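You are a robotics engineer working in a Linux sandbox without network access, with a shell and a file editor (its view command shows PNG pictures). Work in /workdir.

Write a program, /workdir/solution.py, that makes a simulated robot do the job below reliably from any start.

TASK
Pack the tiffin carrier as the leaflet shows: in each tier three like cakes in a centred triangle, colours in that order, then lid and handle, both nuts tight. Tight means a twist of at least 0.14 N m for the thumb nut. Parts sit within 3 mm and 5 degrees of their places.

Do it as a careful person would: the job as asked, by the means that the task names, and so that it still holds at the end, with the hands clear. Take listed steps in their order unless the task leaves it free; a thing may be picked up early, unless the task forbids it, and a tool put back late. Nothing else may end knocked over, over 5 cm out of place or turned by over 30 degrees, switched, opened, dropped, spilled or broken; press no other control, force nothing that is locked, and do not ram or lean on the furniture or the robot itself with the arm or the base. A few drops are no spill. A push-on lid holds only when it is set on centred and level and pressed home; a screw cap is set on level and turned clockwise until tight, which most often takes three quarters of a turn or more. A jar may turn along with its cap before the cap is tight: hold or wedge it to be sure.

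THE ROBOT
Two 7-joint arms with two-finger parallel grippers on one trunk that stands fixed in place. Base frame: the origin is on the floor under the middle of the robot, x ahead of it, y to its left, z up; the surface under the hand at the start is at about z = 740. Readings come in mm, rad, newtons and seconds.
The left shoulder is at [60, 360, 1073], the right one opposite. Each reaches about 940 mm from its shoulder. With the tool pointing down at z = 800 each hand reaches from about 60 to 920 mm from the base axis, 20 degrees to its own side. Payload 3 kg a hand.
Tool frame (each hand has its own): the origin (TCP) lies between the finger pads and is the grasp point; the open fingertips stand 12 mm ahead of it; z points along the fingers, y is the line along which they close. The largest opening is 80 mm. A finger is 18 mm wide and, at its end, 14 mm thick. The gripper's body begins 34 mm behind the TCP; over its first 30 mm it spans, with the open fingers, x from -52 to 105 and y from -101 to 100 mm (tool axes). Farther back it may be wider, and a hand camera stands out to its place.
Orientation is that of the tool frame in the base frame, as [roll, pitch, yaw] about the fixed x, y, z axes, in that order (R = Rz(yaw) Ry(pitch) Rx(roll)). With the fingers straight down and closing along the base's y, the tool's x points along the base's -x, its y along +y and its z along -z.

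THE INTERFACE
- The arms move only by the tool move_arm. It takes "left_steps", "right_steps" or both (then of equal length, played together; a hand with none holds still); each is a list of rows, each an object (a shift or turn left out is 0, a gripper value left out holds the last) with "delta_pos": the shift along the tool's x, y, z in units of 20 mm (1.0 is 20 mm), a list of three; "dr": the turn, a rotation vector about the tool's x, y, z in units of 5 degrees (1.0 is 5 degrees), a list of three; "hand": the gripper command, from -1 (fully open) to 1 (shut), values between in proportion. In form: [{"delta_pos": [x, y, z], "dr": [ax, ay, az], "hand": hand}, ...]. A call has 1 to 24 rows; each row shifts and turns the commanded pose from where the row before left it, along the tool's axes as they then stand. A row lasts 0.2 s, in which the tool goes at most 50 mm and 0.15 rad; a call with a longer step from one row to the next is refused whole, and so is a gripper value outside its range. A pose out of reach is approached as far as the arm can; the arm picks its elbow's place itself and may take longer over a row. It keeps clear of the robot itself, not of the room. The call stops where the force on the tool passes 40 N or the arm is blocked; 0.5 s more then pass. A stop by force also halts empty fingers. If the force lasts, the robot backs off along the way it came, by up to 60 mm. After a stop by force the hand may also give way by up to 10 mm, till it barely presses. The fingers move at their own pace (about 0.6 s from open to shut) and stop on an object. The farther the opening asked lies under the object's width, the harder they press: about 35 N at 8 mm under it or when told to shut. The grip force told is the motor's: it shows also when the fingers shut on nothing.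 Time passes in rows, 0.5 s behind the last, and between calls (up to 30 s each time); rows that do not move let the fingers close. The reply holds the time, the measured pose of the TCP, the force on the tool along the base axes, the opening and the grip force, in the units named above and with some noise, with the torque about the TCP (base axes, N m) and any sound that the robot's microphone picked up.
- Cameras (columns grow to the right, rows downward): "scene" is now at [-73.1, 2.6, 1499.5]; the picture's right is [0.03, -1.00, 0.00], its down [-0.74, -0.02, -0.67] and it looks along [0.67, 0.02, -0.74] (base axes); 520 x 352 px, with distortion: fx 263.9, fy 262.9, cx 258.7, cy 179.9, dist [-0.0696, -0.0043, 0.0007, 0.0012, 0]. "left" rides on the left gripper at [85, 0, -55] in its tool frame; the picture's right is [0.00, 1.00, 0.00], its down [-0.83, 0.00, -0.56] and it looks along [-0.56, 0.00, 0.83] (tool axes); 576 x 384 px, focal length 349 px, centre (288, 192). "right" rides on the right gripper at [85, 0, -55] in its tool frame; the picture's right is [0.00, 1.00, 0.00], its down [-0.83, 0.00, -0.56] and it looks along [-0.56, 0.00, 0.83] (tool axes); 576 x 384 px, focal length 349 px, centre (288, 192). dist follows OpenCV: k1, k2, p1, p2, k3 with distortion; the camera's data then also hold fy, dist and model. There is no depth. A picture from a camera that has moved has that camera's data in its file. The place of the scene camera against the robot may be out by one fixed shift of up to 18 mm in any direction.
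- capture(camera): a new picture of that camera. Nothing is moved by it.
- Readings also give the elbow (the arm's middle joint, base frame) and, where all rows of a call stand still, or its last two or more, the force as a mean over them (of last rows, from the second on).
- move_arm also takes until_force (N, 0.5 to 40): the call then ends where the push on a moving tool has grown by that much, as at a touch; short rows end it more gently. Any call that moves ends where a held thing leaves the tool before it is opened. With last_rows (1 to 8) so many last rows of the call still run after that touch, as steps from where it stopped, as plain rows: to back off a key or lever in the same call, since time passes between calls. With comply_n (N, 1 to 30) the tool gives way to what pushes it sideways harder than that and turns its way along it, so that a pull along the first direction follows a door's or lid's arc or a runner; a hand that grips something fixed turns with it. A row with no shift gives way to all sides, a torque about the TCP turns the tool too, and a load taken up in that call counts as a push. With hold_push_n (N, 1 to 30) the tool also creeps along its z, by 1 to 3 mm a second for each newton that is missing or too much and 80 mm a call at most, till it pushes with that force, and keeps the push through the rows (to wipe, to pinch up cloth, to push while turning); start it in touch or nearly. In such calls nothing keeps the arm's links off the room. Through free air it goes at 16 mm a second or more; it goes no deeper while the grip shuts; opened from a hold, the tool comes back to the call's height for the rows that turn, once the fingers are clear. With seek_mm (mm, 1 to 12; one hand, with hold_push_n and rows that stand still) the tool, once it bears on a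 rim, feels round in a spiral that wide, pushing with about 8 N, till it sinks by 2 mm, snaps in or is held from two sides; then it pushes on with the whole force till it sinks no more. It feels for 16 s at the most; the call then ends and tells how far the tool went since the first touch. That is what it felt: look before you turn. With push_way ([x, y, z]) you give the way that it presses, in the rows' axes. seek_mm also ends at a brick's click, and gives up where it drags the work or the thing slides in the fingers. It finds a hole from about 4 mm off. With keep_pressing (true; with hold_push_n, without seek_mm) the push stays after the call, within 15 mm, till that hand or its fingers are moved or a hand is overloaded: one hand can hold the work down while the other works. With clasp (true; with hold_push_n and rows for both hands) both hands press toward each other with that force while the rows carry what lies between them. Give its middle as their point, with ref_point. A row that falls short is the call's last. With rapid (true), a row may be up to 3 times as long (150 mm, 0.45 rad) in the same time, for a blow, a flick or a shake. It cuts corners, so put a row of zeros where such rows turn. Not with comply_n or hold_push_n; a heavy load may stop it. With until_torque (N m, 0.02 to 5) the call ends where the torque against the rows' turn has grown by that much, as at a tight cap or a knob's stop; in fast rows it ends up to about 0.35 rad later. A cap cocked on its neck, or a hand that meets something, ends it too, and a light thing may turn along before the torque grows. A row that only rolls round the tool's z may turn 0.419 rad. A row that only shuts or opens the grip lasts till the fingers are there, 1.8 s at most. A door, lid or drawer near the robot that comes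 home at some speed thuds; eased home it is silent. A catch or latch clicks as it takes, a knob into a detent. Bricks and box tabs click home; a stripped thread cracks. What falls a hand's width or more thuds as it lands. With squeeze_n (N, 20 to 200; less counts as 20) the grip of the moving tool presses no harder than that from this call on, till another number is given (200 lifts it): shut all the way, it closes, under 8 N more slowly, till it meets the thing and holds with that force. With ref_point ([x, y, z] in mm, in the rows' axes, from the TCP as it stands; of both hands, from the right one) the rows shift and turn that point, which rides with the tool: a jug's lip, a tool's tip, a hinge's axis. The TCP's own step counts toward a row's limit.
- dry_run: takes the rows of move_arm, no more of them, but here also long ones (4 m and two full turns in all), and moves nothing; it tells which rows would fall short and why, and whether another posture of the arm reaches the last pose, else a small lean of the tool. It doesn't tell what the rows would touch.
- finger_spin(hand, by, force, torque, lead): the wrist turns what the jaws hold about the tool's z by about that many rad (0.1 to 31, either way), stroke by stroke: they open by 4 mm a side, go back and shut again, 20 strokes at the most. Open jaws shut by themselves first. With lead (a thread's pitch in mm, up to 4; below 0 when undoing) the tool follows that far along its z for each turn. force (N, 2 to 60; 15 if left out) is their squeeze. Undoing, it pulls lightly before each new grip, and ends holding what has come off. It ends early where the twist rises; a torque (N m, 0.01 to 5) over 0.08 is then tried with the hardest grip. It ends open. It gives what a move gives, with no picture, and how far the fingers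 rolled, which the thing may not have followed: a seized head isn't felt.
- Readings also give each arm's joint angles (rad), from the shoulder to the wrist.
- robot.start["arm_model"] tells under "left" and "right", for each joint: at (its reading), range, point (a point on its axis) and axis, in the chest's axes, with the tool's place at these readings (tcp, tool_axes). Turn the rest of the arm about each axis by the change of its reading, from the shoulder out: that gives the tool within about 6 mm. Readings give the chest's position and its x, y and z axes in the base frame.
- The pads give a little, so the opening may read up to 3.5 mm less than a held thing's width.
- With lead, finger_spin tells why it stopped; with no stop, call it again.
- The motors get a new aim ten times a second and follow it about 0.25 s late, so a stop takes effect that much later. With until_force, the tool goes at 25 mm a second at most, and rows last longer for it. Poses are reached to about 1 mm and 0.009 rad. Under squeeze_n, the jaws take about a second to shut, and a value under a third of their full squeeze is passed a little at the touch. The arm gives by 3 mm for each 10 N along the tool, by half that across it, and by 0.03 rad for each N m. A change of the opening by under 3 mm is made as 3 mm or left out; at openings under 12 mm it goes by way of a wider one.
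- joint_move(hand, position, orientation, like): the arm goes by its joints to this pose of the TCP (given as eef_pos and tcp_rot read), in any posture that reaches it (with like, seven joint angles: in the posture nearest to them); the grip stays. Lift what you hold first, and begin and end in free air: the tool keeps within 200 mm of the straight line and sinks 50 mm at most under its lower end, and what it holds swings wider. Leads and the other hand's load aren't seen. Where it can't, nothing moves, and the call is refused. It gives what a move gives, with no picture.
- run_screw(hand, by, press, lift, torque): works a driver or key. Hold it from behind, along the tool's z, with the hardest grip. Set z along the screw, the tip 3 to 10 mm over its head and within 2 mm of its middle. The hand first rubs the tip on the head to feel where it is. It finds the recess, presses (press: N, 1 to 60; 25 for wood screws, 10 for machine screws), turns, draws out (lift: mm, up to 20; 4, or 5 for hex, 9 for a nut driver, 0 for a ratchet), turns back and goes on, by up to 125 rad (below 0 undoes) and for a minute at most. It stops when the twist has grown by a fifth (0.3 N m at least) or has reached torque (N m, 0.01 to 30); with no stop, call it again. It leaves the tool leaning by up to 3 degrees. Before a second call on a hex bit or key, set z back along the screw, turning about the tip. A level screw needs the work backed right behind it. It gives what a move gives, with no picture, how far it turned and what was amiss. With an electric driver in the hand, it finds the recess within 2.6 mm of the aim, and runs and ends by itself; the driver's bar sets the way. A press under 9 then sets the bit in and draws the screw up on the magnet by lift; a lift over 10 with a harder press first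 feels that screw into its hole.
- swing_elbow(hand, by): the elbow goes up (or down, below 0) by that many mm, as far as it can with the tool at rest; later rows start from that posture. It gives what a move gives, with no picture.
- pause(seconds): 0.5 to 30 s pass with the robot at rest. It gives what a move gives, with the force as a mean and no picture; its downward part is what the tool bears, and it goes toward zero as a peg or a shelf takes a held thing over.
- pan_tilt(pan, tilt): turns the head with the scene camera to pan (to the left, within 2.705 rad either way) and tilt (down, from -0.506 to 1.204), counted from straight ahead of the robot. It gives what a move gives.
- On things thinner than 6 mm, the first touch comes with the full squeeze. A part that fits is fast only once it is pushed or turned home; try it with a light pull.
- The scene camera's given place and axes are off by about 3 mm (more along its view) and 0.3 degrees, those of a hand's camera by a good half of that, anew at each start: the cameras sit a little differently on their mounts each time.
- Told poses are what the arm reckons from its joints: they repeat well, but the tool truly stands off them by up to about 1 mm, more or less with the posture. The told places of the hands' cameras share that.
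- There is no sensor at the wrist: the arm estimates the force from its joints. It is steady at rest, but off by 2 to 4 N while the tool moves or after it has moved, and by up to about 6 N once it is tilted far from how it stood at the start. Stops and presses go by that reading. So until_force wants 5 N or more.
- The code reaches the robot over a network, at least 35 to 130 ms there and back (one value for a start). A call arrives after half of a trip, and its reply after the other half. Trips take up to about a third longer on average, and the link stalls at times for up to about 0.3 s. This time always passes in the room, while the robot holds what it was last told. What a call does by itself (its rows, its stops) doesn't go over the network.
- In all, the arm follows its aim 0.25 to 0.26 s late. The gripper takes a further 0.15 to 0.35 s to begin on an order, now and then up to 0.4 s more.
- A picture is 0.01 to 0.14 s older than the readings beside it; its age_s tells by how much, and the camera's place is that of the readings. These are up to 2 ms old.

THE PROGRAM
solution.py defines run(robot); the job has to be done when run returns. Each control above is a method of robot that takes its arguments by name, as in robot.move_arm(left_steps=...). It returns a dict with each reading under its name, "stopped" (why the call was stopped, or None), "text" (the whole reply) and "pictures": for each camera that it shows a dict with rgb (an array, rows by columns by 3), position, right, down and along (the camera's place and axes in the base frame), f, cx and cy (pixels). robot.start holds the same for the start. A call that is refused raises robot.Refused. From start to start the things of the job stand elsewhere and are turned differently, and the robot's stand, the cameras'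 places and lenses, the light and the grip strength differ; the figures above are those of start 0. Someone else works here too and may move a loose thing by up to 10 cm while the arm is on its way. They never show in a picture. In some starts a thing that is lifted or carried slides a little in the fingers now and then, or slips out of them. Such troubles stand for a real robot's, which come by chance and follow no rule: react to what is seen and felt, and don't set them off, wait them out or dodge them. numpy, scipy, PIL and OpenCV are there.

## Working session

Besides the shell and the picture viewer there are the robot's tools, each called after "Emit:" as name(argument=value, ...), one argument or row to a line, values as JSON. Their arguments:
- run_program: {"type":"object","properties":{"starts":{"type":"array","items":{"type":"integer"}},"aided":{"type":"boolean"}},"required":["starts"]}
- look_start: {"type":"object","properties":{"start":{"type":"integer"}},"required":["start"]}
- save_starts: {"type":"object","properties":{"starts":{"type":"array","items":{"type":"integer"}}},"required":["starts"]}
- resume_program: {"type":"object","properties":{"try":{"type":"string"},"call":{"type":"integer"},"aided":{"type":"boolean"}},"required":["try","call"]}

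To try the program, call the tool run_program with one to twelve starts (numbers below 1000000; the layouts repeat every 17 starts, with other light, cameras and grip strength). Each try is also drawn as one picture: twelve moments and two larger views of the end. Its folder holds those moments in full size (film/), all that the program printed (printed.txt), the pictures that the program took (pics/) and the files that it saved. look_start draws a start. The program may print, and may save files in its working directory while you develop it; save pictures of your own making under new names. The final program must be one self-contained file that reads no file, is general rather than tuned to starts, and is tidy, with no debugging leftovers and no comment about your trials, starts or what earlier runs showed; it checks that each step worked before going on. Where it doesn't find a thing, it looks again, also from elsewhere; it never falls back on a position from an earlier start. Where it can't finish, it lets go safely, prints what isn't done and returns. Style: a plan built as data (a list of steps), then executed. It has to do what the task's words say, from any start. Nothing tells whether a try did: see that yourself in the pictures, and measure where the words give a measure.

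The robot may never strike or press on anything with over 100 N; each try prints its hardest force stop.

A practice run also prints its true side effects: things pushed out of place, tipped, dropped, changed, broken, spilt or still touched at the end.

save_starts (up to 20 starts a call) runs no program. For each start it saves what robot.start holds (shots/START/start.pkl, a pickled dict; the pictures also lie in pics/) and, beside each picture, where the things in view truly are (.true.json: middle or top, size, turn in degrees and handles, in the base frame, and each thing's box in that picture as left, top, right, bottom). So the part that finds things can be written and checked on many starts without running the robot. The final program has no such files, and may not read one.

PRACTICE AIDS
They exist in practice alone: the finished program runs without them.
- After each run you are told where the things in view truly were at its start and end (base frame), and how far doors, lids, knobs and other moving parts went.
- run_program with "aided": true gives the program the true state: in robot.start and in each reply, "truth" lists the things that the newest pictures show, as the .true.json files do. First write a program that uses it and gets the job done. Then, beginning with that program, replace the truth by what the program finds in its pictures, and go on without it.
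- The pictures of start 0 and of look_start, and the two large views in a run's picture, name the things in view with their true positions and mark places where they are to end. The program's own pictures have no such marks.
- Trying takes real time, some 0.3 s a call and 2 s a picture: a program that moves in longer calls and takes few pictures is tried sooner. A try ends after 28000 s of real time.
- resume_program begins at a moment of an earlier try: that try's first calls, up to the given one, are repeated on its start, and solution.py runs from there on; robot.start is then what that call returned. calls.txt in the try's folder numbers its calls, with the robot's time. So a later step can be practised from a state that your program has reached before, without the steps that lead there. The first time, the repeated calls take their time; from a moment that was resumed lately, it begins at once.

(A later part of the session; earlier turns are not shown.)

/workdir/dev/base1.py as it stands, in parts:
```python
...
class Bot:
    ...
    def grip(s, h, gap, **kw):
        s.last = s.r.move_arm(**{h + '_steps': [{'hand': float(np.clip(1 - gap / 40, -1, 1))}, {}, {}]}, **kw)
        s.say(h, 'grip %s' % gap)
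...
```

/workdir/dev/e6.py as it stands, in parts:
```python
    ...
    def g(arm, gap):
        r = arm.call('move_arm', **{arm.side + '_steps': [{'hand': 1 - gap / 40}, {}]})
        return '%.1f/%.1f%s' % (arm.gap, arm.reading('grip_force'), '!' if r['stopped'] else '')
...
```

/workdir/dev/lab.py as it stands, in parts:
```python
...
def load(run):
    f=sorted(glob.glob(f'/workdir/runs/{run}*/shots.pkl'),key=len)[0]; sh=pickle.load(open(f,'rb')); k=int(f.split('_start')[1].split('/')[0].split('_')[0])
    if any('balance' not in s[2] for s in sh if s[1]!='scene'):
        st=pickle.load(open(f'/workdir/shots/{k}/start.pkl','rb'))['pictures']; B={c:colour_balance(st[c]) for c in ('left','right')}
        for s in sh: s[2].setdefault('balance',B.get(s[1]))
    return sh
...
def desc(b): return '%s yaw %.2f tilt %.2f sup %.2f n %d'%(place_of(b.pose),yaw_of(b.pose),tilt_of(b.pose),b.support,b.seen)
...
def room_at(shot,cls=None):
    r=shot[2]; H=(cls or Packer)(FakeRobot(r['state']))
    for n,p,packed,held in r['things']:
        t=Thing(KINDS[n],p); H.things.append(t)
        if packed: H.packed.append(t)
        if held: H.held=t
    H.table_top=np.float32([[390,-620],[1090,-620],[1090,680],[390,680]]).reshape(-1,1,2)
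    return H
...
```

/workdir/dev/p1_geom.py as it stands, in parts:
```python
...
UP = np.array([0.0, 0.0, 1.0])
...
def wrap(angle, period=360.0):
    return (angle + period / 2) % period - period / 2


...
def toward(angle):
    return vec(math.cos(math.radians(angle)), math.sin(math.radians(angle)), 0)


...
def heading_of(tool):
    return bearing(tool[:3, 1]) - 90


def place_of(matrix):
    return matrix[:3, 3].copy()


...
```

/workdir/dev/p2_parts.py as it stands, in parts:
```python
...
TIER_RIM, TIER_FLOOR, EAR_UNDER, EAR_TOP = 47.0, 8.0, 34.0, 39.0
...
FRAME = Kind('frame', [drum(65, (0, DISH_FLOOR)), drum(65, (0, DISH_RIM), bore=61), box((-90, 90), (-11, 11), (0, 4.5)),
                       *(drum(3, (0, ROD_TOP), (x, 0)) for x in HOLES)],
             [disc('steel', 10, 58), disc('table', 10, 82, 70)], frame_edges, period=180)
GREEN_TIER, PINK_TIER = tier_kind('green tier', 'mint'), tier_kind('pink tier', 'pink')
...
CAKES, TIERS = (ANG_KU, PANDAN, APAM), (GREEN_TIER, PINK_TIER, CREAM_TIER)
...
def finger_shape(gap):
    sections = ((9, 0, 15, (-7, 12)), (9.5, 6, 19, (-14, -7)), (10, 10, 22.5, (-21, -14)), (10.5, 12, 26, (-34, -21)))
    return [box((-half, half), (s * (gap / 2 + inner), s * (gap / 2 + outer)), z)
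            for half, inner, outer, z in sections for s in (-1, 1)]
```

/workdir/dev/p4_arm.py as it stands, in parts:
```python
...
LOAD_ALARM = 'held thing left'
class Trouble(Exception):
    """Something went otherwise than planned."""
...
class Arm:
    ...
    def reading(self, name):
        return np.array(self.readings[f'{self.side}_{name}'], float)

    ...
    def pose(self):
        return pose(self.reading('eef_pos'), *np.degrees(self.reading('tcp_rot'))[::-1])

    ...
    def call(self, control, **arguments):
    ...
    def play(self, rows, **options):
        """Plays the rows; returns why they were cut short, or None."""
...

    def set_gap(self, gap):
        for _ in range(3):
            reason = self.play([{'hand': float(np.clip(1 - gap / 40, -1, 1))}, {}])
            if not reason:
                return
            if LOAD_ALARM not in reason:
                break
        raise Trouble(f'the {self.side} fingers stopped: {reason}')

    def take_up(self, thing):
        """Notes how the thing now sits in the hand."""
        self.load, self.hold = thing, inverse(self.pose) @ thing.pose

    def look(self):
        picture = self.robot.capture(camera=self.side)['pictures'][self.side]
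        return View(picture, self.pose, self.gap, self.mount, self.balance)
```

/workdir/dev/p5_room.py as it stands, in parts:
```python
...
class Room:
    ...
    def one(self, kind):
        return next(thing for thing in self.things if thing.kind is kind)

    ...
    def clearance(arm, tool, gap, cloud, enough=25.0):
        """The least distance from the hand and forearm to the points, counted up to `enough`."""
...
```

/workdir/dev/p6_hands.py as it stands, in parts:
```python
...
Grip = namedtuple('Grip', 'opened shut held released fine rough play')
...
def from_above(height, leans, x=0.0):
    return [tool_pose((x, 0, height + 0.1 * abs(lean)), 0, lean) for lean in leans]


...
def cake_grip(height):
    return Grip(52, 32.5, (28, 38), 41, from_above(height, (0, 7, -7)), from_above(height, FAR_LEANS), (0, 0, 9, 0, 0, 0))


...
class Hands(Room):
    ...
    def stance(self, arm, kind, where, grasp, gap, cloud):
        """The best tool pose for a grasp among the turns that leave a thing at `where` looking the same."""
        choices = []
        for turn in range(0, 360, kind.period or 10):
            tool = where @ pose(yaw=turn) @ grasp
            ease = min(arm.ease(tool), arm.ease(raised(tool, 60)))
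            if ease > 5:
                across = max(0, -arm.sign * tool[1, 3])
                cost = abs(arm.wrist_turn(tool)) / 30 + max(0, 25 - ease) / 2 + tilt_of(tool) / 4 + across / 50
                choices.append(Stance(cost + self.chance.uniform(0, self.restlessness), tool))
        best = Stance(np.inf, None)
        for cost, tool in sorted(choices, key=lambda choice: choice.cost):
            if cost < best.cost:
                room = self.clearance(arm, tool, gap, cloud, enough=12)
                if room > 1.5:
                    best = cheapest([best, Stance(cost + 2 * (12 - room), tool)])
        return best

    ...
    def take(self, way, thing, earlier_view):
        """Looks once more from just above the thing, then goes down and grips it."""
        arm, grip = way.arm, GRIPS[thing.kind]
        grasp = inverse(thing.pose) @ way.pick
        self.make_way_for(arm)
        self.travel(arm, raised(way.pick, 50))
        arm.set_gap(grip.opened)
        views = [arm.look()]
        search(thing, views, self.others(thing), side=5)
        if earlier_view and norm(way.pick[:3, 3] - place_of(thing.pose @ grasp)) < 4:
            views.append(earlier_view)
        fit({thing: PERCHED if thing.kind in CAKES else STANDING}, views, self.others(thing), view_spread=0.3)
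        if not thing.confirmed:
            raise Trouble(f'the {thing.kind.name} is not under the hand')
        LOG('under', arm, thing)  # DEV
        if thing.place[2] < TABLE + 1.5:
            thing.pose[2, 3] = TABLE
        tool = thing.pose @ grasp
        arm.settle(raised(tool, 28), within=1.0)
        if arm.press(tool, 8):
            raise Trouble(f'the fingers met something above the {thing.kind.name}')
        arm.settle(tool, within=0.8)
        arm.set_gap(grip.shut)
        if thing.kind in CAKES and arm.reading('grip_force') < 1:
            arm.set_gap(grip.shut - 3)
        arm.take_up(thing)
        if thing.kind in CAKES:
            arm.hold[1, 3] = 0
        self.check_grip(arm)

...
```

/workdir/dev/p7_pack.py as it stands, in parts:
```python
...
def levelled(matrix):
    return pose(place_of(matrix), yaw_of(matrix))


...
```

```bash
cd /workdir/dev; cat p7_pack.py; cat rec.py; cat e3.py; cat build.sh; cat lab.py
```

```text
# ---------------------------------------------------------------- packing

# How far a thing may be off in a fit: a part of the carrier, one just set down, one in the hand.
NUDGED, JUST_SET = (1.5, 0.4, 0.1, 0.5), (3, 2, 1, 2)
IN_HAND, CAKE_IN_HAND = (2, 2, 1.5, 3), (0.02, 3, 0.1, 1)


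def levelled(matrix):
    return pose(place_of(matrix), yaw_of(matrix))


class Packer(Hands):
    """Builds the carrier up, one part at a time."""

    def find_parts(self):
        for shift in ((0, 0, 0), (-40, 60, -30), (30, -70, 10)):
            self.survey(vec(*shift))
            if not self.missing():
                return
        raise Trouble('not found: ' + ', '.join(self.missing()))

    def ready_frame(self):
        self.draw_frame_near()
        frame = self.one(FRAME)
        for arm in self.arms:
            self.calibrate(arm)
        if toward(yaw_of(frame.pose) + 90)[0] < 0:
            frame.pose = frame.pose @ pose(yaw=180)
        self.packed.append(frame)

    def carrier(self):
        """The parts by which the carrier's place is told: the frame, and the top tier or the lid."""
        return [self.one(FRAME)] + [thing for thing in self.packed if thing.kind in (*TIERS, LID)][-1:]

    def fit_carrier(self, views, fresh=()):
        """Measures the carrier anew, together with fresh parts that have just been set on it."""
        parts = [part for part in self.carrier() if part not in fresh]
        screens = self.others(*parts, *fresh)
        trial = Thing(parts[-1].kind, parts[-1].pose)
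        search(trial, views[:1], self.others(parts[-1]), side=7)
        drift = trial.place - parts[-1].place
        if norm(drift) > 2.5:
            for thing in self.packed:
                thing.pose = shifted(thing.pose, drift)
        for thing in fresh:
            search(thing, views[:1], self.others(thing), side=6)
        freedom = {**dict.fromkeys(parts, NUDGED), **{thing: PERCHED if thing.kind in CAKES else JUST_SET for thing in fresh}}
        fit(freedom, views, screens, view_spread=0.2)
        LOG('carrier', self.arms[0], *freedom)  # DEV
        if not parts[-1].confirmed:
            raise Trouble('the carrier is not where it was')

    def inspect(self, arm, fresh=()):
        top = self.carrier()[-1].place * (1, 1, 0.5) + (TABLE + ROD_TOP) / 2 * UP
        self.fit_carrier([self.look_at(arm, top, 230, aside * arm.sign, -22) for aside in (10, -80)], fresh)

    def sight_load(self, arm):
        """Measures how the load sits in the fingers; returns the view and how far the load had tipped."""
        self.check_grip(arm)
        view, load = arm.look(), arm.load
        kept, slid = Thing(load.kind, load.pose), Thing(load.kind, load.pose)
        search_in_hand(slid, view, GRIPS[load.kind].play)
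        for trial in (kept, slid):
            fit({trial: CAKE_IN_HAND if load.kind in CAKES else IN_HAND}, [view])
        best = slid if slid.seen > 1.15 * kept.seen else kept
        LOG('sight', arm, load, kept, slid)  # DEV
        if not best.confirmed:
            raise Trouble(f'the {load.kind.name} cannot be made out in the hand')
        tipped = math.degrees(norm(twist_between(load.pose, best.pose)[3:]))
        load.pose = best.pose
        arm.take_up(load)
        return view, tipped

    def put(self, arm, base, seat):
        """Brings the load over its seat, aligns it by sight and lowers it there."""
        load, frame = arm.load, self.one(FRAME)

        def over_seat(height):
            goal = levelled(base.pose) @ seat
            return raised(goal, frame.place[2] + height - goal[2, 3]) @ inverse(arm.hold)

        self.travel(arm, over_seat(ROD_TOP + 14))
        self.fit_carrier([self.sight_load(arm)[0]])
        if load.kind.period:
            meeting = ROD_TOP - (EAR_UNDER if load.kind in TIERS else 0)
            for _ in range(4):
                arm.settle(over_seat(meeting + 7), within=0.45)
                LOG('aligned', arm, twist_between(arm.pose, over_seat(meeting + 7)) * [1, 1, 1, 57, 57, 57])  # DEV
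                caught = arm.press(over_seat(meeting - 7), 8, stride=2)
                LOG('engaged', arm, caught)  # DEV
                if self.sight_load(arm)[1] < 2.5 and not caught:
                    break
                arm.move(over_seat(meeting + 12), stride=8)
                self.fit_carrier([self.sight_load(arm)[0]])
            else:
                raise Trouble(f'the {load.kind.name} does not go onto the rods')
        else:
            arm.settle(over_seat(ROD_TOP + 4), within=0.8)
            arm.move(over_seat(base.place[2] - frame.place[2] + TIER_RIM + 12), stride=15)
            self.fit_carrier([self.sight_load(arm)[0]])
        self.lower(arm, levelled(base.pose) @ seat)
        LOG('seated', arm, carried(inverse(base.pose), load.place))  # DEV
        self.let_go(arm)
        load.pose = levelled(base.pose) @ pose(place_of(seat))
        self.packed.append(load)

    def bring(self, things, base, seat):
        """Packs one of these loose things; returns the arm that did it."""
        kind = things[0].kind

        def way_for(thing):
            return self.transfer(thing, [levelled(base.pose) @ pose(seat)], GRIPS[kind].fine)

        thing, way = min(((thing, way_for(thing)) for thing in things),
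                         key=lambda pair: pair[1].cost if pair[1] else np.inf)
        for _ in range(3):
            arm = way.arm if way else self.nearest_arm(thing.place)
            if way and (kind.period or kind is NUT):
                self.inspect(arm)
            view = self.locate(arm, thing)
            way = way_for(thing)
            if way:
                seat = levelled(inverse(levelled(base.pose)) @ way.goal)
                self.take(way, thing, view)
                LOG('taken', way.arm, thing, way.cost)  # DEV
                self.lift(way.arm)
                self.put(way.arm, base, seat)
                return way.arm
            helpers = {self.nearest_arm(thing.place), self.nearest_arm(carried(base.pose, seat))}
            LOG('staging', arm, thing)  # DEV
            self.set_aside(thing, helpers, view)
            way = way_for(thing)
        raise Trouble(f'no arm can pack the {kind.name}')

    def fill(self, kind, base_kind, seats, tolerance):
        """Brings things of a kind to their seats on the base until each seat is seen to be filled."""
        base = self.one(base_kind)

        def sits(thing, seat):
            miss = carried(inverse(levelled(base.pose)), thing.place) - seat
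            return thing.confirmed and norm(miss[:2]) < tolerance and abs(miss[2]) < 2.5 and tilt_of(thing.pose) < 3

        for _ in range(len(seats) + 4):
            placed = [thing for thing in self.packed if thing.kind is kind]
            strays = [thing for thing in placed if not any(sits(thing, seat) for seat in seats)]
            empty = [seat for seat in seats if not any(sits(thing, seat) for thing in placed)]
            LOG('fill', self.arms[0], kind.name, [np.round(carried(inverse(levelled(base.pose)), t.place), 1).tolist() for t in placed], len(strays))  # DEV
            if not empty:
                return
            if strays:
                self.packed.remove(strays[0])
                empty.sort(key=lambda seat: norm(carried(base.pose, seat) - strays[0].place))
            if not self.loose(kind):
                raise Trouble(f'no {kind.name} is in sight')
            arm = self.bring(strays[:1] or self.loose(kind), base, empty[0])
            self.inspect(arm, [thing for thing in self.packed if thing.kind is kind])
        raise Trouble(f'a {kind.name} does not stay in its place')


# ---- dev recording
import pickle
np.set_printoptions(suppress=True, precision=2, linewidth=170)
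SHOTS = []
TAG = ['']
ROOM = []
def _look(self):
    r = self.robot.capture(camera=self.side)
    r['state'] = {k: v for k, v in self.readings.items() if k.startswith(('left_', 'right_', 'time'))}
    r['mount'], r['balance'] = self.mount.copy(), self.balance
    r['things'] = [(t.kind.name, t.pose.copy(), t in ROOM[0].packed, t is self.load) for t in ROOM[0].things] if ROOM else []
    SHOTS.append((TAG[0], self.side, r))
    return View(r['pictures'][self.side], self.pose, self.gap, self.mount, self.balance)
Arm.look = _look
def save(): pickle.dump(SHOTS, open('shots.pkl', 'wb'))
def say(arm, tag=''):
    p = arm.pose
    print(arm.side[0], tag, place_of(p), 'h %.2f tilt %.2f' % (heading_of(p), tilt_of(p)), 'F', arm.reading('contact_force'), 'M', arm.reading('moment'), 'gap', arm.gap, 'grip', arm.reading('grip_force'), 't', arm.readings['time'], str(arm.readings['stopped'] or '')[:150])
def truth(robot, name=''):
    return [t for t in robot.capture(camera='scene')['truth'] if name in t['name']]
def show_truth(robot, name=''):
    for t in truth(robot, name): print('   ', {k: v for k, v in t.items() if k not in ('box', 'size')})
NOTES = []
def note(*a): NOTES.append(' '.join(map(str, a)))
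def _fmt(x, arm):
    if isinstance(x, Thing):
        h = inverse(arm.pose) @ x.pose
        return '%s %s yaw %.1f %s tilt %.1f sup %.2f/%d' % (x.kind.name, x.place, yaw_of(x.pose), 'in hand %s' % place_of(h) if norm(place_of(h)) < 120 else '', tilt_of(x.pose), x.support, x.seen)
    return '%.2f' % x if isinstance(x, float) else str(x)
def LOG(tag, arm, *items):
    note('[%d]' % (len(SHOTS) - 1), '%.0fs' % arm.readings['time'], arm.side[0], tag, 'gap %.1f grip %.1f Fz %.1f' % (arm.gap, arm.reading('grip_force'), arm.reading('contact_force')[2]), '\n        '.join(_fmt(x, arm) for x in items))
CALLS = []
_call = Arm.call
def _logged(self, control, **a):
    r = _call(self, control, **a)
    rows = a.get(self.side + '_steps', [])
    CALLS.append('[%d] %.1f %s %s n%d %s %s -> %s h %.1f t %.1f F %s M %s gap %.1f grip %.1f %s' % (len(SHOTS) - 1, r['time'], self.side[0], control, len(rows), [round(40 - 40 * x['hand'], 1) for x in rows if 'hand' in x] or '', {k: v for k, v in a.items() if 'steps' not in k} or '', self.place, heading_of(self.pose), tilt_of(self.pose), self.reading('contact_force'), self.reading('moment'), self.gap, self.reading('grip_force'), (r['stopped'] or '')[:110]))
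    return r
Arm.call = _logged
def save():
    pickle.dump(SHOTS, open('shots.pkl', 'wb')); open('notes.txt', 'w').write('\n'.join(NOTES) + '\n'); open('log.txt', 'w').write('\n'.join(CALLS) + '\n')
TRIANGLE = [26 * toward(angle) + TIER_FLOOR * UP for angle in (90, 210, 330)]
def run(robot):
    H = Packer(robot); ROOM.append(H)
    try:
        TAG[0] = 'survey'; H.find_parts(); TAG[0] = 'calib'; H.ready_frame()
        frame = H.one(FRAME); z = DISH_FLOOR
        for kind, cake in zip(TIERS, CAKES):
            TAG[0] = kind.name; tier = H.one(kind)
            arm = H.bring([tier], frame, vec(0, 0, z)); H.inspect(arm, [tier])
            t = min(truth(robot, 'tier'), key=lambda t: norm(t['centre'] - tier.place - 23 * UP)); print('TRUTH', t)
            z = t['foot_top_z'][0] - TABLE + 44
            TAG[0] = cake.name
            H.fill(cake, kind, TRIANGLE, 1.6)
            for t in truth(robot, 'cake'):
                if norm(t['centre'] - tier.place - 20 * UP) < 35: print('TRUTH', carried(inverse(tier.pose), t['centre']), t['foot_top_z'], t['tilt'])
        TAG[0] = 'lid'; lid = H.one(LID); arm = H.bring([lid], tier, vec(0, 0, 45)); H.inspect(arm, [lid])
        print('TRUTH', truth(robot, 'lid'))
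        TAG[0] = 'handle'; arm = H.bring([H.one(HANDLE)], frame, vec(0, 0, lid.place[2] - TABLE + 30)); H.inspect(arm, [H.one(HANDLE)])
        print('TRUTH', truth(robot, 'handle'))
    except Trouble as e:
        print('TROUBLE', e)
    finally:
        save()
#!/bin/sh
cd /workdir; cat dev/p[0-9]_*.py dev/rec.py dev/$1 > solution.py; python3 -m py_compile solution.py
import sys,pickle,glob,os
sys.path.insert(0,'/workdir/dev')
for f in sorted(glob.glob('/workdir/dev/p[0-9]_*.py')): exec(compile(open(f).read(),f,'exec'))
np.set_printoptions(suppress=True,precision=2,linewidth=170)
def load(run):
    f=sorted(glob.glob(f'/workdir/runs/{run}*/shots.pkl'),key=len)[0]; sh=pickle.load(open(f,'rb')); k=int(f.split('_start')[1].split('/')[0].split('_')[0])
    if any('balance' not in s[2] for s in sh if s[1]!='scene'):
        st=pickle.load(open(f'/workdir/shots/{k}/start.pkl','rb'))['pictures']; B={c:colour_balance(st[c]) for c in ('left','right')}
        for s in sh: s[2].setdefault('balance',B.get(s[1]))
    return sh
NOM=np.eye(4); _a=math.atan2(85,125); NOM[:3]=np.c_[[0,1,0],[-math.cos(_a),0,-math.sin(_a)],[-math.sin(_a),0,math.cos(_a)],[85,0,-55]]
def view(s,mount=None):
    tag,c,r=s; mount=r.get('mount',np.zeros(6)) if mount is None else mount; p=r['pictures'][c]
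    told=np.eye(4); told[:3]=np.c_[p['right'],p['down'],p['along'],p['position']]
    gap=r['state'][c+'_finger_gap'] if 'state' in r else 80
    return View(p,told@inverse(NOM),gap,mount,r['balance'])
def draw(v,bodies,screens=(),zoom=2,fitted=True,crop=None):
    im=np.clip(v.rgb[...,::-1],0,255).astype(np.uint8); im=cv2.resize(im,None,fx=zoom,fy=zoom,interpolation=cv2.INTER_CUBIC)
    cam=v.camera
    if fitted and hasattr(v,'fitted'): v.camera=v.fitted
    sol=list(bodies)+list(screens); allp=[]
    for b in bodies:
        P,T,W=v.edges_of(b,sol)
        if not len(P): continue
        X=carried(b.pose,P); t,n,tr=v.find_edges(X,T@b.pose[:3,:3].T,W,1.5); uv=v.project(X); allp.append(uv)
        ok=(np.abs(((t-uv)*n).sum(1))<1)&(tr>.3)
        for u,o in zip(uv,ok): cv2.circle(im,tuple(((u+.5)*zoom*16-8).astype(int)),10,(255,0,0) if o else (0,0,255),-1,cv2.LINE_AA,4)
    v.camera=cam
    if crop and allp:
        a=np.vstack(allp); c=(a.min(0)+a.max(0))/2*zoom; h=(a.max(0)-a.min(0)).max()/2*zoom+12*zoom
        M=np.array([[1,0,h-c[0]],[0,1,h-c[1]]])*(crop/2/h); im=cv2.warpAffine(im,M,(crop,crop),flags=cv2.INTER_LINEAR)
    return np.ascontiguousarray(im[::-1,::-1])
def tile(ims,cols,out='/workdir/tmp/s.png'):
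    ims=list(ims)
    while len(ims)%cols: ims.append(ims[0]*0)
    cv2.imwrite(out,np.vstack([np.hstack(ims[i:i+cols]) for i in range(0,len(ims),cols)]))
def desc(b): return '%s yaw %.2f tilt %.2f sup %.2f n %d'%(place_of(b.pose),yaw_of(b.pose),tilt_of(b.pose),b.support,b.seen)
def groups(items):
    """items: (body, views). Per edge group: least-squares outward and upward offset in mm."""
    G={}
    for b,views in items:
        for v in views:
            cam=v.camera; v.camera=v.fitted
            for k,e in enumerate(b.kind.edges(carried(inverse(b.pose),v.eye))):
                if not len(e.points): continue
                X=carried(b.pose,e.points); s=v.shows(X,[b])
                if s.sum()<2: continue
                X=X[s]; T=e.tangents[s]@b.pose[:3,:3].T; t,n,tr=v.find_edges(X,T,np.tile(e.tint,(len(X),1)),2.5); uv=v.project(X)
                out=np.cross(T,UP); vert=norm(out)<.3
                out[vert]=np.cross(T,v.eye-X)[vert]; out=unit(out)
                G.setdefault(k,[]).append(np.c_[((v.project(X+out)-uv)*n).sum(1),((v.project(X+UP)-uv)*n).sum(1),((t-uv)*n).sum(1),tr])
            v.camera=cam
    for k,g in G.items():
        g=np.vstack(g); x=np.zeros(2)
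        for c in (2,1,.7,.5,.5,.5):
            w=g[:,3]/(1+((g[:,2]-g[:,:2]@x)/c)**2)**2
            x=np.linalg.solve(g[:,:2].T@(g[:,:2]*w[:,None])+np.eye(2)*.05,g[:,:2].T@(w*g[:,2]))
        r=g[:,2]-g[:,:2]@x; ok=(np.abs(r)<1)&(g[:,3]>.3)
        print(' group',k,'n',len(g),'out %.2f up %.2f'%tuple(x),'inl %.2f rms %.2f'%(ok.mean(),np.sqrt((r[ok]**2).mean()) if ok.any() else 0))
def survey_shots(k): return load(f'{"009" if k<9 else "010"}_start{k}')
def true_things(shots):
    out=[]
    for s in shots:
        for t in s[2].get('truth',[]):
            if not any(u['name']==t['name'] and norm(np.subtract(u['centre'],t['centre']))<12 for u in out): out.append(t)
    return out
KEY={'frame':'frame','green tier':'tier','pink tier':'tier','cream tier':'tier','lid':'lid','handle':'handle','thumb nut':'nut','red cake':'ang','green cake':'pandan','yellow cake':'apam'}
def match(thing,T):
    c=[t for t in T if KEY.get(thing.kind.name,'#') in t['name']]
    if not c: return None
    t=min(c,key=lambda t:norm(vec(*t['centre'][:2])-thing.place[:2]))
    return np.r_[thing.place[:2]-t['centre'][:2],thing.place[2]-(t['centre'][2]-t['size'][2]/2),wrap(yaw_of(thing.pose)-t['yaw'],180) if thing.kind.period else 0]
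KINDS={k.name:k for k in STOCK}
class FakeRobot:
    def __init__(s,state):
        s.start={'chest position':[0,0,1073],'pictures':{c:{'rgb':np.zeros((8,8,3),np.uint8)} for c in ('left','right')},**state}
def room_at(shot,cls=None):
    r=shot[2]; H=(cls or Packer)(FakeRobot(r['state']))
    for n,p,packed,held in r['things']:
        t=Thing(KINDS[n],p); H.things.append(t)
        if packed: H.packed.append(t)
        if held: H.held=t
    H.table_top=np.float32([[390,-620],[1090,-620],[1090,680],[390,680]]).reshape(-1,1,2)
    return H
def LOG(*a): pass
```

```bash
cd /workdir; ls runs | tail -40; cat dev/e6.py; cat tmp/t20.py; cat runs/017_start0/calls.txt 2>/dev/null | wc -l; ls runs/017_start0
```

```text
007_start12
008_start0
009_start0
009_start1
009_start2
009_start3
009_start4
009_start5
009_start6
009_start7
009_start8
010_start10
010_start11
010_start12
010_start13
010_start14
010_start15
010_start16
010_start9
011_start0
012_start0
013_start0
014_start0
015_start0
016_start0
017_start0
018_start0
019_start0
020_start0
020_start17
021_start0
022_start0
023_start0
023_start17
024_start17
024_start18
025_start0
026_start0
027_start17
027_start18
def run(robot):
    H = Packer(robot); ROOM.append(H)
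    def g(arm, gap):
        r = arm.call('move_arm', **{arm.side + '_steps': [{'hand': 1 - gap / 40}, {}]})
        return '%.1f/%.1f%s' % (arm.gap, arm.reading('grip_force'), '!' if r['stopped'] else '')
    out = open('t.txt', 'w')
    try:
        H.find_parts()
        for arm in H.arms: H.calibrate(arm)
        for arm in H.arms:
            todo = [t for kind in CAKES for t in H.loose(kind) if H.nearest_arm(t.place) is arm and level_distance(t.place, arm.shoulder) < 720]
            for n, thing in enumerate(todo):
                grip = GRIPS[thing.kind]
                def cake(): return min((t for t in robot.capture(camera=arm.side)['truth'] if 'cake' in t['name']), key=lambda t: norm(t['centre'] - arm.place))
                try:
                    H.locate(arm, thing)
                    pick = cheapest([H.stance(arm, thing.kind, thing.pose, grasp, 52, H.cloud(thing)) for grasp in grip.fine[:1]]).tool
                    if pick is None: continue
                    grasp = inverse(thing.pose) @ pick
                    H.travel(arm, raised(pick, 50)); arm.set_gap(52)
                    v = [arm.look()]; search(thing, v, H.others(thing), side=5); fit({thing: PERCHED}, v, H.others(thing))
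                    thing.pose[2, 3] = TABLE if thing.place[2] < TABLE + 3 else TABLE + 6
                    tool = thing.pose @ grasp; line = []
                    for a in (33.5, 32.5):
                        arm.move(raised(tool, 28), 8); g(arm, 41); g(arm, a); arm.settle(raised(tool, 20)); f0 = arm.reading('contact_force')[2]
                        why = arm.play(arm.rows(tool, 3))
                        line.append('W%s %s F%.1f %.1f/%.1f' % (a, 'STOP' if why else '', arm.reading('contact_force')[2] - f0, arm.gap, arm.reading('grip_force')))
                        why = arm.play(arm.rows(raised(tool, 40), 10)); c = cake()
                        line.append('%s> %.1f/%.1f %s t%d |' % ('STOP' if why else '', arm.gap, arm.reading('grip_force'), np.round(arm.place - vec(*c['centre'][:2], c['foot_top_z'][0]), 1), c['tilt']))
                        arm.settle(raised(tool, max(0, arm.place[2] - c['foot_top_z'][0] - grasp[2, 3]) % 38)); g(arm, 45)
                    arm.settle(tool)
                    for k in range(6):
                        g(arm, 41); line.append(g(arm, 35.2))
                        if arm.gap > 34.2: line[-1] += '>' + g(arm, 32.2)
                    out.write('%s %s\n' % (thing.kind.name[:3], ' '.join(line)))
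                    g(arm, 52); arm.move(raised(tool, 60)); out.flush()
                except Trouble as e: out.write('TROUBLE %s\n' % e)
    finally: save()
exec(open('/workdir/dev/lab.py').read())
sh=load('017'); H=room_at(sh[26]); tier=H.one(GREEN_TIER); print(desc(tier), desc(H.one(FRAME)))
TRI=[26 * toward(angle) + TIER_FLOOR * UP for angle in (90, 210, 330)]
g=GRIPS[ANG_KU]
for seat in TRI+[-s*(1,1,-1) for s in TRI]:
    goal=levelled(tier.pose)@pose(seat); print('seat',place_of(goal))
    for arm in H.arms:
        for gi,grasp in enumerate(g.fine):
            cloud=H.cloud(); o=[]
            for turn in range(0,360,10):
                tool=goal@pose(yaw=turn)@grasp
                e=min(arm.ease(tool), arm.ease(raised(tool, 60))); c=H.clearance(arm,tool,41,cloud,12)
                if c>0.5: o.append('%d:%.1f%s'%(wrap(heading_of(tool)),c,'' if e>5 else 'x'))
            print('  ',arm.side,gi,' '.join(o))
154
calls.txt
film
film.png
log.txt
notes.txt
pics
printed.txt
shots.pkl
solution.py
```

View /workdir/start0/pics/000_scene.png

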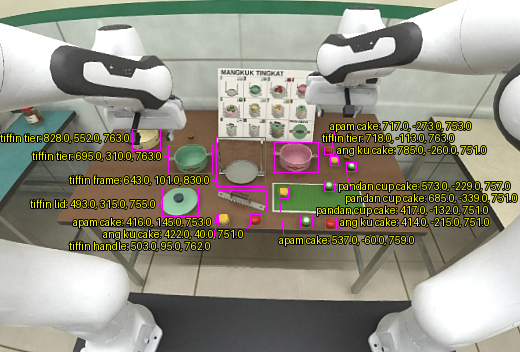

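```bash
cd /workdir; cat runs/027_start17/t.txt runs/027_start18/t.txt | cut -d'|' -f3; cat runs/017_start0/notes.txt | head -40; cat runs/017_start0/calls.txt | sed -n '60,110p'
```

```text
 35.2/0.7>32.9/2.0 35.2/0.9>32.7/2.2 35.0/1.0>32.7/1.8 35.4/0.8>32.2/2.7! 35.4/1.0>32.2/2.8! 35.4/0.9>32.2/2.4!
 35.6/0.2>31.5/2.4! 35.4/0.1>32.7/9.7 35.2/0.1>32.7/2.1 35.6/0.0>26.7/15.8! 35.4/0.0>29.9/3.9! 34.7/0.0>32.2/1.2!
 35.2/1.6!>32.9/2.4 35.2/1.9>32.9/3.1 35.2/0.8!>32.9/2.3 35.2/0.8!>32.9/3.0 35.2/1.0!>32.9/2.4 35.2/0.9!>32.9/2.8
 35.2/0.6>32.9/2.7 35.2/1.2!>32.9/2.4 35.2/0.4!>32.9/2.5 35.0/1.3>32.7/2.4 35.0/0.7>32.7/2.2 35.0/0.8!>32.7/2.7
 33.6/2.0 33.8/1.7 33.8/2.0 35.0/1.4!>32.7/2.6 35.0/1.1!>32.7/3.5 33.8/1.7
 35.0/1.0!>32.9/3.1 35.2/1.2!>32.9/2.6 35.2/1.6!>32.9/3.0 35.2/1.6!>32.9/2.7 35.2/0.5!>32.9/2.5 35.2/0.8!>32.9/2.9
 35.4/1.1>32.2/2.8! 35.4/0.7>32.4/3.2! 29.9/14.2 35.2/0.6>32.9/2.4 35.0/0.7>32.7/2.8 33.4/1.9
 35.2/0.9>32.9/1.9 35.0/0.7>32.7/1.9 35.6/0.2>32.4/2.8! 35.4/0.5>32.2/2.7! 35.2/1.0>32.2/3.3! 35.2/0.7>32.9/2.0
 35.4/1.1>31.8/5.0! 35.1/1.2!>32.3/3.8! 33.9/2.4! 35.1/0.8!>27.3/17.5! 34.9/0.1>31.8/3.3! 34.9/0.6>31.8/3.6!
 35.1/0.0>32.6/1.4 35.6/0.0>26.6/16.0! 35.6/0.0>31.2/3.1 35.1/0.0>32.6/1.7 35.6/0.1>31.2/3.3 35.1/0.0>32.5/1.1
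 35.3/0.6>27.0/17.6! 34.9/0.6>31.8/3.2! 35.0/0.3>31.9/3.7! 35.0/0.0>31.8/3.1! 35.0/0.8>31.8/3.7! 35.0/0.4>31.8/3.4!
 35.1/0.9!>32.3/4.1! 33.7/2.7 35.1/1.1!>32.3/4.2! 33.9/1.9 35.1/1.5>32.3/4.8! 33.7/2.5
 35.1/0.9!>32.3/4.4! 34.0/2.7! 35.3/1.3!>31.6/5.4! 35.1/1.4!>32.3/4.7! 34.0/2.4! 35.1/1.5!>31.6/5.5!
 35.1/0.2>32.1/3.1! 35.1/0.5>32.1/3.3! 35.1/0.0>26.7/16.5! 34.9/0.1>32.2/0.8! 35.1/0.2>32.5/1.0 35.6/0.2>31.1/2.0!
 35.0/0.1>32.1/0.0 35.0/0.1>32.1/0.0 35.0/0.1>32.1/0.2 35.0/0.0>32.1/0.1 35.0/0.0>32.1/0.0 35.0/0.1>32.1/0.1
[19] 115s l carrier gap 79.9 grip 0.0 Fz 1.1 frame [642.26 102.1  739.58] yaw -91.6  tilt 0.1 sup 0.97/1072
[21] 128s l under gap 25.8 grip 0.0 Fz 1.7 green tier [694.24 310.78 739.47] yaw 102.0 in hand [  0.6  -61.88  87.24] tilt 0.1 sup 0.98/677
[21] 133s l taken gap 2.7 grip 34.8 Fz 1.9 green tier [694.24 310.78 740.  ] yaw 102.0 in hand [  0.25 -61.82  37.1 ] tilt 0.1 sup 0.98/677
        5.08
[22] 139s l sight gap 2.7 grip 35.2 Fz -0.2 green tier [642.27 101.7  934.14] yaw 88.6 in hand [  0.25 -61.82  37.1 ] tilt 0.2 sup 0.98/677
        green tier [642.02 101.58 934.06] yaw 88.5 in hand [  0.25 -62.09  37.18] tilt 0.7 sup 0.91/213
        green tier [641.81 102.19 933.16] yaw 88.3 in hand [  0.89 -62.03  38.07] tilt 0.0 sup 0.92/215
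[22] 139s l carrier gap 2.7 grip 35.2 Fz -0.2 frame [642.08 102.   739.4 ] yaw -91.7  tilt 0.1 sup 0.97/168
[22] 142s l aligned gap 2.7 grip 35.1 Fz 0.2 [-0.24 -0.16 -0.13 -0.1   0.01 -0.2 ]
[22] 144s l engaged gap 2.7 grip 35.0 Fz -0.5 False
[23] 144s l sight gap 2.7 grip 35.0 Fz -0.5 green tier [642.22 102.22 878.47] yaw 88.5 in hand [  0.25 -62.09  37.18] tilt 0.1 sup 0.98/677
        green tier [642.18 102.17 879.06] yaw 88.4 in hand [  0.23 -62.15  36.6 ] tilt 0.1 sup 0.91/213
        green tier [641.17 101.87 879.65] yaw 88.1 in hand [  0.39 -63.19  36.  ] tilt 1.0 sup 0.92/213
[23] 154s l seated gap 2.7 grip 34.6 Fz 1.2 [-0.58 -0.32  9.43]
[25] 167s l carrier gap 79.9 grip 0.1 Fz 2.8 frame [642.13 102.31 739.41] yaw -91.7  tilt 0.1 sup 0.93/498
        green tier [641.58 102.73 747.45] yaw -92.1  tilt 0.1 sup 0.97/728
[25] 167s l fill gap 79.9 grip 0.1 Fz 2.8 red cake
        []
        0
[26] 181s r staging gap 79.9 grip 0.0 Fz -0.2 red cake [ 414.22 -215.02  739.31] yaw -0.0  tilt 0.0 sup 1.00/144
[27] 188s r under gap 52.0 grip 0.1 Fz 1.1 red cake [ 413.68 -214.8   740.38] yaw 0.0 in hand [ 0.15  0.04 68.42] tilt 0.0 sup 1.00/144
[28] 219s l staging gap 79.9 grip 0.0 Fz 1.8 red cake [459.97 201.11 738.87] yaw -0.0  tilt 0.0 sup 1.00/144
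[29] 228s l under gap 51.7 grip 0.0 Fz 1.4 red cake [459.37 201.17 740.48] yaw 0.0 in hand [ 0.24 -0.2  66.52] tilt 0.0 sup 1.00/144
[30] 257s l staging gap 79.9 grip 0.2 Fz 0.9 red cake [641.56 281.07 737.01] yaw -0.0  tilt 0.0 sup 1.00/144
[31] 265s l under gap 51.7 grip 0.1 Fz 1.5 red cake [640.85 279.98 739.31] yaw 0.0 in hand [ 0.37 -2.24 66.48] tilt 0.0 sup 1.00/144
60 106.0 s move_arm
61 109.4 s move_arm
62 111.0 s move_arm
63 111.2 s capture
64 114.6 s move_arm
65 114.7 s capture
66 119.5 s move_arm
67 120.5 s move_arm
68 120.7 s capture
69 124.2 s move_arm
70 125.8 s move_arm
71 127.6 s move_arm
72 127.7 s capture
73 129.2 s move_arm
74 132.1 s move_arm
75 133.3 s move_arm
76 134.7 s move_arm
77 136.6 s move_arm
78 138.6 s move_arm
79 138.7 s capture
80 141.0 s move_arm
81 142.0 s move_arm
82 144.4 s move_arm
83 144.5 s capture
84 148.0 s move_arm
85 151.2 s move_arm
86 152.2 s move_arm
87 154.5 s move_arm
88 155.9 s move_arm
89 157.5 s move_arm
90 159.2 s move_arm
91 162.0 s move_arm
92 163.8 s move_arm
93 164.0 s capture
94 167.4 s move_arm
95 167.5 s capture
96 167.8 s capture
97 172.2 s move_arm
98 176.6 s move_arm
99 179.2 s move_arm
100 181.4 s move_arm
101 181.5 s capture
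102 185.0 s move_arm
103 186.3 s move_arm
104 187.7 s move_arm
105 187.8 s capture
106 189.3 s move_arm
107 190.3 s move_arm
108 193.1 s move_arm
109 194.6 s move_arm
110 196.0 s move_arm
```

```bash
cd /workdir; python3 -c "
import json
d=json.load(open('shots/0/pics/000_scene.true.json'))
print(type(d))
for t in (d if isinstance(d,list) else d.values()): print(t)
" | cut -c1-330 | head -30
```

```text
<class 'dict'>
0.0
[{'name': 'tiffin frame', 'centre': [643.0, 101.0, 830.0], 'size': [180.0, 130.0, 180.0], 'yaw': -92.0, 'tilt': 0, 'foot_top_z': [740.0, 920.0], 'box': [216, 137, 265, 186]}, {'name': 'tiffin tier', 'centre': [695.0, 310.0, 763.0], 'size': [178.0, 129.0, 47.0], 'yaw': -78.0, 'tilt': 0, 'foot_top_z': [740.0, 787.0], 'box': [168, 
```

```bash
cd /workdir; cat > tmp/t21.py <<'E'
exec(open('/workdir/dev/lab.py').read())
import time
sh=load('017'); H=room_at(sh[26]); tier=H.one(GREEN_TIER); print(desc(tier), desc(H.one(FRAME)))
TRI=[26 * toward(angle) + TIER_FLOOR * UP for angle in (90, 210, 330)]
cloud=H.cloud()
for seat in TRI[:2]:
    goal=levelled(tier.pose)@pose(seat); print('seat',place_of(goal))
    arm=H.arms[0]
    for gap in (41,40):
      for lean in (-13,-11,-9,-7,-4,0,4,7,9,11,13):
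        grasp=from_above(19,[lean])[0]; o=[]; t=time.time()
        for turn in range(0,360,2):
            tool=goal@pose(yaw=turn)@grasp
            c=H.clearance(arm,tool,gap,cloud,12)
            if c>1.5: o.append((wrap(heading_of(tool)),c))
        o=np.array(o).reshape(-1,2); groups=np.split(o,np.flatnonzero(np.abs(np.diff(o[:,0]))>3)+1)
        print('  ',gap,lean,' '.join('[%d..%d best %d:%.1f]'%(g[0,0],g[-1,0],*g[g[:,1].argmax()]) for g in groups if len(g)),'%.1fms'%((time.time()-t)/180*1000))
E
python3 tmp/t21.py
```

```text
[641.58 102.73 747.45] yaw -92.14 tilt 0.08 sup 0.00 n 0 [642.13 102.31 739.41] yaw -91.70 tilt 0.11 sup 0.00 n 0
seat [667.56 101.76 755.45]
   41 -13  5.7ms
   41 -11  5.6ms
   41 -9  5.8ms
   41 -7  5.6ms
   41 -4  5.5ms
   41 0  5.3ms
   41 4  5.5ms
   41 7  5.6ms
   41 9  5.7ms
   41 11  5.6ms
   41 13  5.7ms
   40 -13  5.8ms
   40 -11  5.9ms
   40 -9  6.1ms
   40 -7  5.8ms
   40 -4  5.3ms
   40 0  5.1ms
   40 4  5.5ms
   40 7  5.6ms
   40 9  5.6ms
   40 11  5.6ms
   40 13  5.7ms
seat [629.43 125.72 755.45]
   41 -13 [-80..-44 best -62:6.4] 5.6ms
   41 -11 [-78..-44 best -62:5.7] 5.7ms
   41 -9 [-76..-46 best -62:5.1] 5.8ms
   41 -7 [-76..-50 best -62:4.5] 5.6ms
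   41 -4 [-76..-56 best -62:3.6] 5.4ms
   41 0 [-66..-66 best -66:1.9] [113..119 best 117:2.3] 5.2ms
   41 4 [107..131 best 117:3.6] 5.4ms
   41 7 [107..133 best 117:4.5] 5.5ms
   41 9 [107..133 best 117:5.1] 5.7ms
   41 11 [107..135 best 117:5.7] 5.8ms
   41 13 [107..135 best 117:6.4] 5.9ms
   40 -13 [-84..-84 best -84:1.5] [-80..-44 best -62:6.6] 6.0ms
   40 -11 [-78..-44 best -62:6.0] 6.0ms
   40 -9 [-78..-46 best -62:5.4] 5.8ms
   40 -7 [-76..-50 best -62:4.8] 5.8ms
   40 -4 [-76..-56 best -62:4.0] [115..117 best 115:1.9] 5.7ms
   40 0 [-66..-66 best -66:1.9] [113..121 best 117:2.5] 5.4ms
   40 4 [107..131 best 117:4.0] 5.2ms
   40 7 [107..133 best 117:4.8] 5.6ms
   40 9 [107..133 best 117:5.4] 5.8ms
   40 11 [107..135 best 117:6.0] 5.8ms
   40 13 [107..135 best 117:6.5] 6.0ms
```

```bash
cd /workdir/dev; python3 - <<'E'
import re
def sub(f,a,b):
    s=open(f).read(); assert s.count(a)==1,(f,a,s.count(a)); open(f,'w').write(s.replace(a,b))
sub('p2_parts.py',"""    sections = ((9, 0, 15, (-7, 12)), (9.5, 6, 19, (-14, -7)), (10, 10, 22.5, (-21, -14)), (10.5, 12, 26, (-34, -21)))
""","""    sections = ((9, 0, 15, (-7, 12)), (9.5, 6, 19, (-14, -7)), (10, 10, 22.2, (-19, -14)),
                (10, 11, 24.2, (-24, -19)), (10.5, 12, 26, (-34, -24)))
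""")
sub('p4_arm.py',"""    def set_gap(self, gap):
        for _ in range(3):
            reason = self.play([{'hand': float(np.clip(1 - gap / 40, -1, 1))}, {}])
            if not reason:
                return
            if LOAD_ALARM not in reason:
                break
        raise Trouble(f'the {self.side} fingers stopped: {reason}')
""","""    def set_gap(self, gap):
        reason = self.play([{'hand': float(np.clip(1 - gap / 40, -1, 1))}, {}])
        if reason and LOAD_ALARM not in reason:
            raise Trouble(f'the {self.side} fingers stopped: {reason}')
        if reason:
            self.await_fingers(gap)

    def await_fingers(self, gap):
        \"\"\"Waits until the fingers rest, at that opening or on something.\"\"\"
        for _ in range(10):
            before = self.gap
            self.call('pause', seconds=0.6)
            if abs(self.gap - before) < 0.4 and -1.5 < self.gap - gap < (np.inf if self.holding else 1.5):
                return

    def pinch(self, gap):
        \"\"\"Closes on something soft in small steps, hardly harder than it takes to hold it.\"\"\"
        for tighter in (0, 0.5):
            if tighter:
                self.set_gap(gap + 7)
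            self.set_gap(gap + 2.4)
            self.set_gap(gap - tighter)
            self.await_fingers(gap - tighter)
            if self.reading('grip_force') > 0.9:
                return
""")
sub('p6_hands.py',"return Grip(52, 32.5, (28, 38), 41,","return Grip(52, 32.8, (30, 37), 41,")
sub('p6_hands.py',"""        arm.set_gap(grip.shut)
        if thing.kind in CAKES and arm.reading('grip_force') < 1:
            arm.set_gap(grip.shut - 3)
        arm.take_up(thing)
""","""        (arm.pinch if thing.kind in CAKES else arm.set_gap)(grip.shut)
        arm.take_up(thing)
""")
sub('p6_hands.py',"if room > 1.5:","if room > 1.0:")
E
cd ..; python3 tmp/t20.py | head -24; dev/build.sh e3.py
```

```text
[641.58 102.73 747.45] yaw -92.14 tilt 0.08 sup 0.00 n 0 [642.13 102.31 739.41] yaw -91.70 tilt 0.11 sup 0.00 n 0
seat [667.56 101.76 755.45]
   left 0 
   left 1 177:1.0
   left 2 -2:2.2
   right 0 
   right 1 177:1.0
   right 2 -2:2.2
seat [629.43 125.72 755.45]
   left 0 117:3.6x 127:1.4x
   left 1 107:2.2x 117:5.2x 127:1.9x 137:0.7x
   left 2 -82:0.5 -72:2.2 -62:5.2 -52:1.9
   right 0 117:3.6 127:1.4
   right 1 107:2.2 117:5.2 127:1.9 137:0.7
   right 2 -82:0.5x -72:2.2x -62:5.2x -52:1.9
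seat [627.75  80.72 755.45]
   left 0 47:1.4 57:3.6
   left 1 
   left 2 57:3.8 67:2.2
   right 0 47:1.4 57:3.6
   right 1 
   right 2 57:3.8 67:2.2
seat [615.6  103.7  755.45]
   left 0 
```

Emit:
run_program(
  starts=[0,1],
  aided=true,
)

```text
start 0: the program ran to its end; ended at 137 s after 76 calls; force stops 0; side effects: none; picture: runs/028_start0/film.png
truly, at the start (base frame, mm): tiffin frame middle [643.0, 101.0, 830.0], turned -92.0 degrees; tiffin tier middle [695.0, 310.0, 763.0], turned -78.0 degrees; ang ku cake middle [422.0, 40.0, 751.0], turned -162.0 degrees; ang ku cake middle [785.0, -260.0, 751.0], turned -114.0 degrees; ang ku cake middle [414.0, -215.0, 751.0], turned -58.0 degrees; tiffin tier middle [718.0, -113.0, 763.0], turned -94.0 degrees; pandan cup cake middle [573.0, -229.0, 757.0], turned -112.0 degrees; pandan cup cake middle [417.0, -132.0, 751.0], turned 4.0 degrees; pandan cup cake middle [685.0, -339.0, 751.0], turned 87.0 degrees; tiffin tier middle [828.0, 552.0, 763.0], turned -171.0 degrees; apam cake middle [416.0, 145.0, 753.0], turned 149.0 degrees; apam cake middle [717.0, -273.0, 753.0], turned 84.0 degrees; apam cake middle [537.0, -60.0, 759.0], turned -111.0 degrees; tiffin lid middle [493.0, 315.0, 755.0], turned -117.0 degrees; tiffin handle middle [503.0, 95.0, 762.0], turned -110.0 degrees; thumb nut middle [859.0, 350.0, 747.0], turned 42.0 degrees
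truly, at the end (base frame, mm): tiffin frame middle [643.0, 101.0, 830.0], turned -92.0 degrees; tiffin tier middle [737.0, 346.0, 763.0], turned -69.0 degrees; ang ku cake middle [422.0, 40.0, 751.0], turned -162.0 degrees; ang ku cake middle [785.0, -260.0, 751.0], turned -114.0 degrees; ang ku cake middle [414.0, -215.0, 751.0], turned -58.0 degrees; tiffin tier middle [718.0, -113.0, 763.0], turned -94.0 degrees; pandan cup cake middle [573.0, -229.0, 757.0], turned -112.0 degrees; pandan cup cake middle [417.0, -132.0, 751.0], turned 4.0 degrees; pandan cup cake middle [685.0, -339.0, 751.0], turned 87.0 degrees; tiffin tier middle [828.0, 552.0, 763.0], turned -171.0 degrees; apam cake middle [416.0, 145.0, 753.0], turned 149.0 degrees; apam cake middle [717.0, -273.0, 753.0], turned 84.0 degrees; apam cake middle [537.0, -60.0, 759.0], turned -111.0 degrees; tiffin lid middle [493.0, 315.0, 755.0], turned -117.0 degrees; tiffin handle middle [503.0, 95.0, 762.0], turned -110.0 degrees; thumb nut middle [859.0, 350.0, 747.0], turned 42.0 degrees
TROUBLE the left arm stopped short: stopped in row 4 (left hand): the held thing left the tool; the commanded pose is now the measured one

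start 1: the program ran to its end; ended at 109 s after 61 calls; force stops 0; side effects: none; picture: runs/028_start1/film.png
truly, at the start (base frame, mm): tiffin frame middle [671.0, 48.0, 830.0], turned -77.0 degrees; tiffin tier middle [686.0, 250.0, 763.0], turned 178.0 degrees; ang ku cake middle [559.0, -221.0, 757.0], turned -50.0 degrees; ang ku cake middle [836.0, -362.0, 751.0], turned -113.0 degrees; ang ku cake middle [713.0, -333.0, 751.0], turned -42.0 degrees; tiffin tier middle [726.0, -187.0, 763.0], turned 30.0 degrees; pandan cup cake middle [485.0, -227.0, 757.0], turned -2.0 degrees; pandan cup cake middle [798.0, -46.0, 751.0], turned -70.0 degrees; pandan cup cake middle [467.0, -339.0, 757.0], turned 141.0 degrees; tiffin tier middle [739.0, 509.0, 763.0], turned -29.0 degrees; apam cake middle [462.0, 119.0, 753.0], turned 110.0 degrees; apam cake middle [512.0, -457.0, 753.0], turned 128.0 degrees; apam cake middle [719.0, -426.0, 753.0], turned -77.0 degrees; tiffin lid middle [502.0, 284.0, 755.0], turned -81.0 degrees; tiffin handle middle [528.0, 42.0, 762.0], turned -82.0 degrees; thumb nut middle [735.0, 348.0, 747.0], turned 106.0 degrees
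truly, at the end (base frame, mm): tiffin frame middle [671.0, 48.0, 830.0], turned -77.0 degrees; tiffin tier middle [686.0, 250.0, 763.0], turned 178.0 degrees; ang ku cake middle [559.0, -221.0, 757.0], turned -50.0 degrees; ang ku cake middle [836.0, -362.0, 751.0], turned -113.0 degrees; ang ku cake middle [713.0, -333.0, 751.0], turned -42.0 degrees; tiffin tier middle [726.0, -187.0, 763.0], turned 30.0 degrees; pandan cup cake middle [485.0, -227.0, 757.0], turned -2.0 degrees; pandan cup cake middle [798.0, -46.0, 751.0], turned -70.0 degrees; pandan cup cake middle [467.0, -339.0, 757.0], turned 141.0 degrees; tiffin tier middle [739.0, 509.0, 763.0], turned -29.0 degrees; apam cake middle [462.0, 119.0, 753.0], turned 110.0 degrees; apam cake middle [512.0, -457.0, 753.0], turned 128.0 degrees; apam cake middle [719.0, -426.0, 753.0], turned -77.0 degrees; tiffin lid middle [502.0, 284.0, 755.0], turned -81.0 degrees; tiffin handle middle [528.0, 42.0, 762.0], turned -82.0 degrees; thumb nut middle [735.0, 348.0, 747.0], turned 106.0 degrees
TROUBLE the left arm stopped short: row 14 (row 14: the arm is stretched; short by 13.0 mm and 0.017 rad)
```

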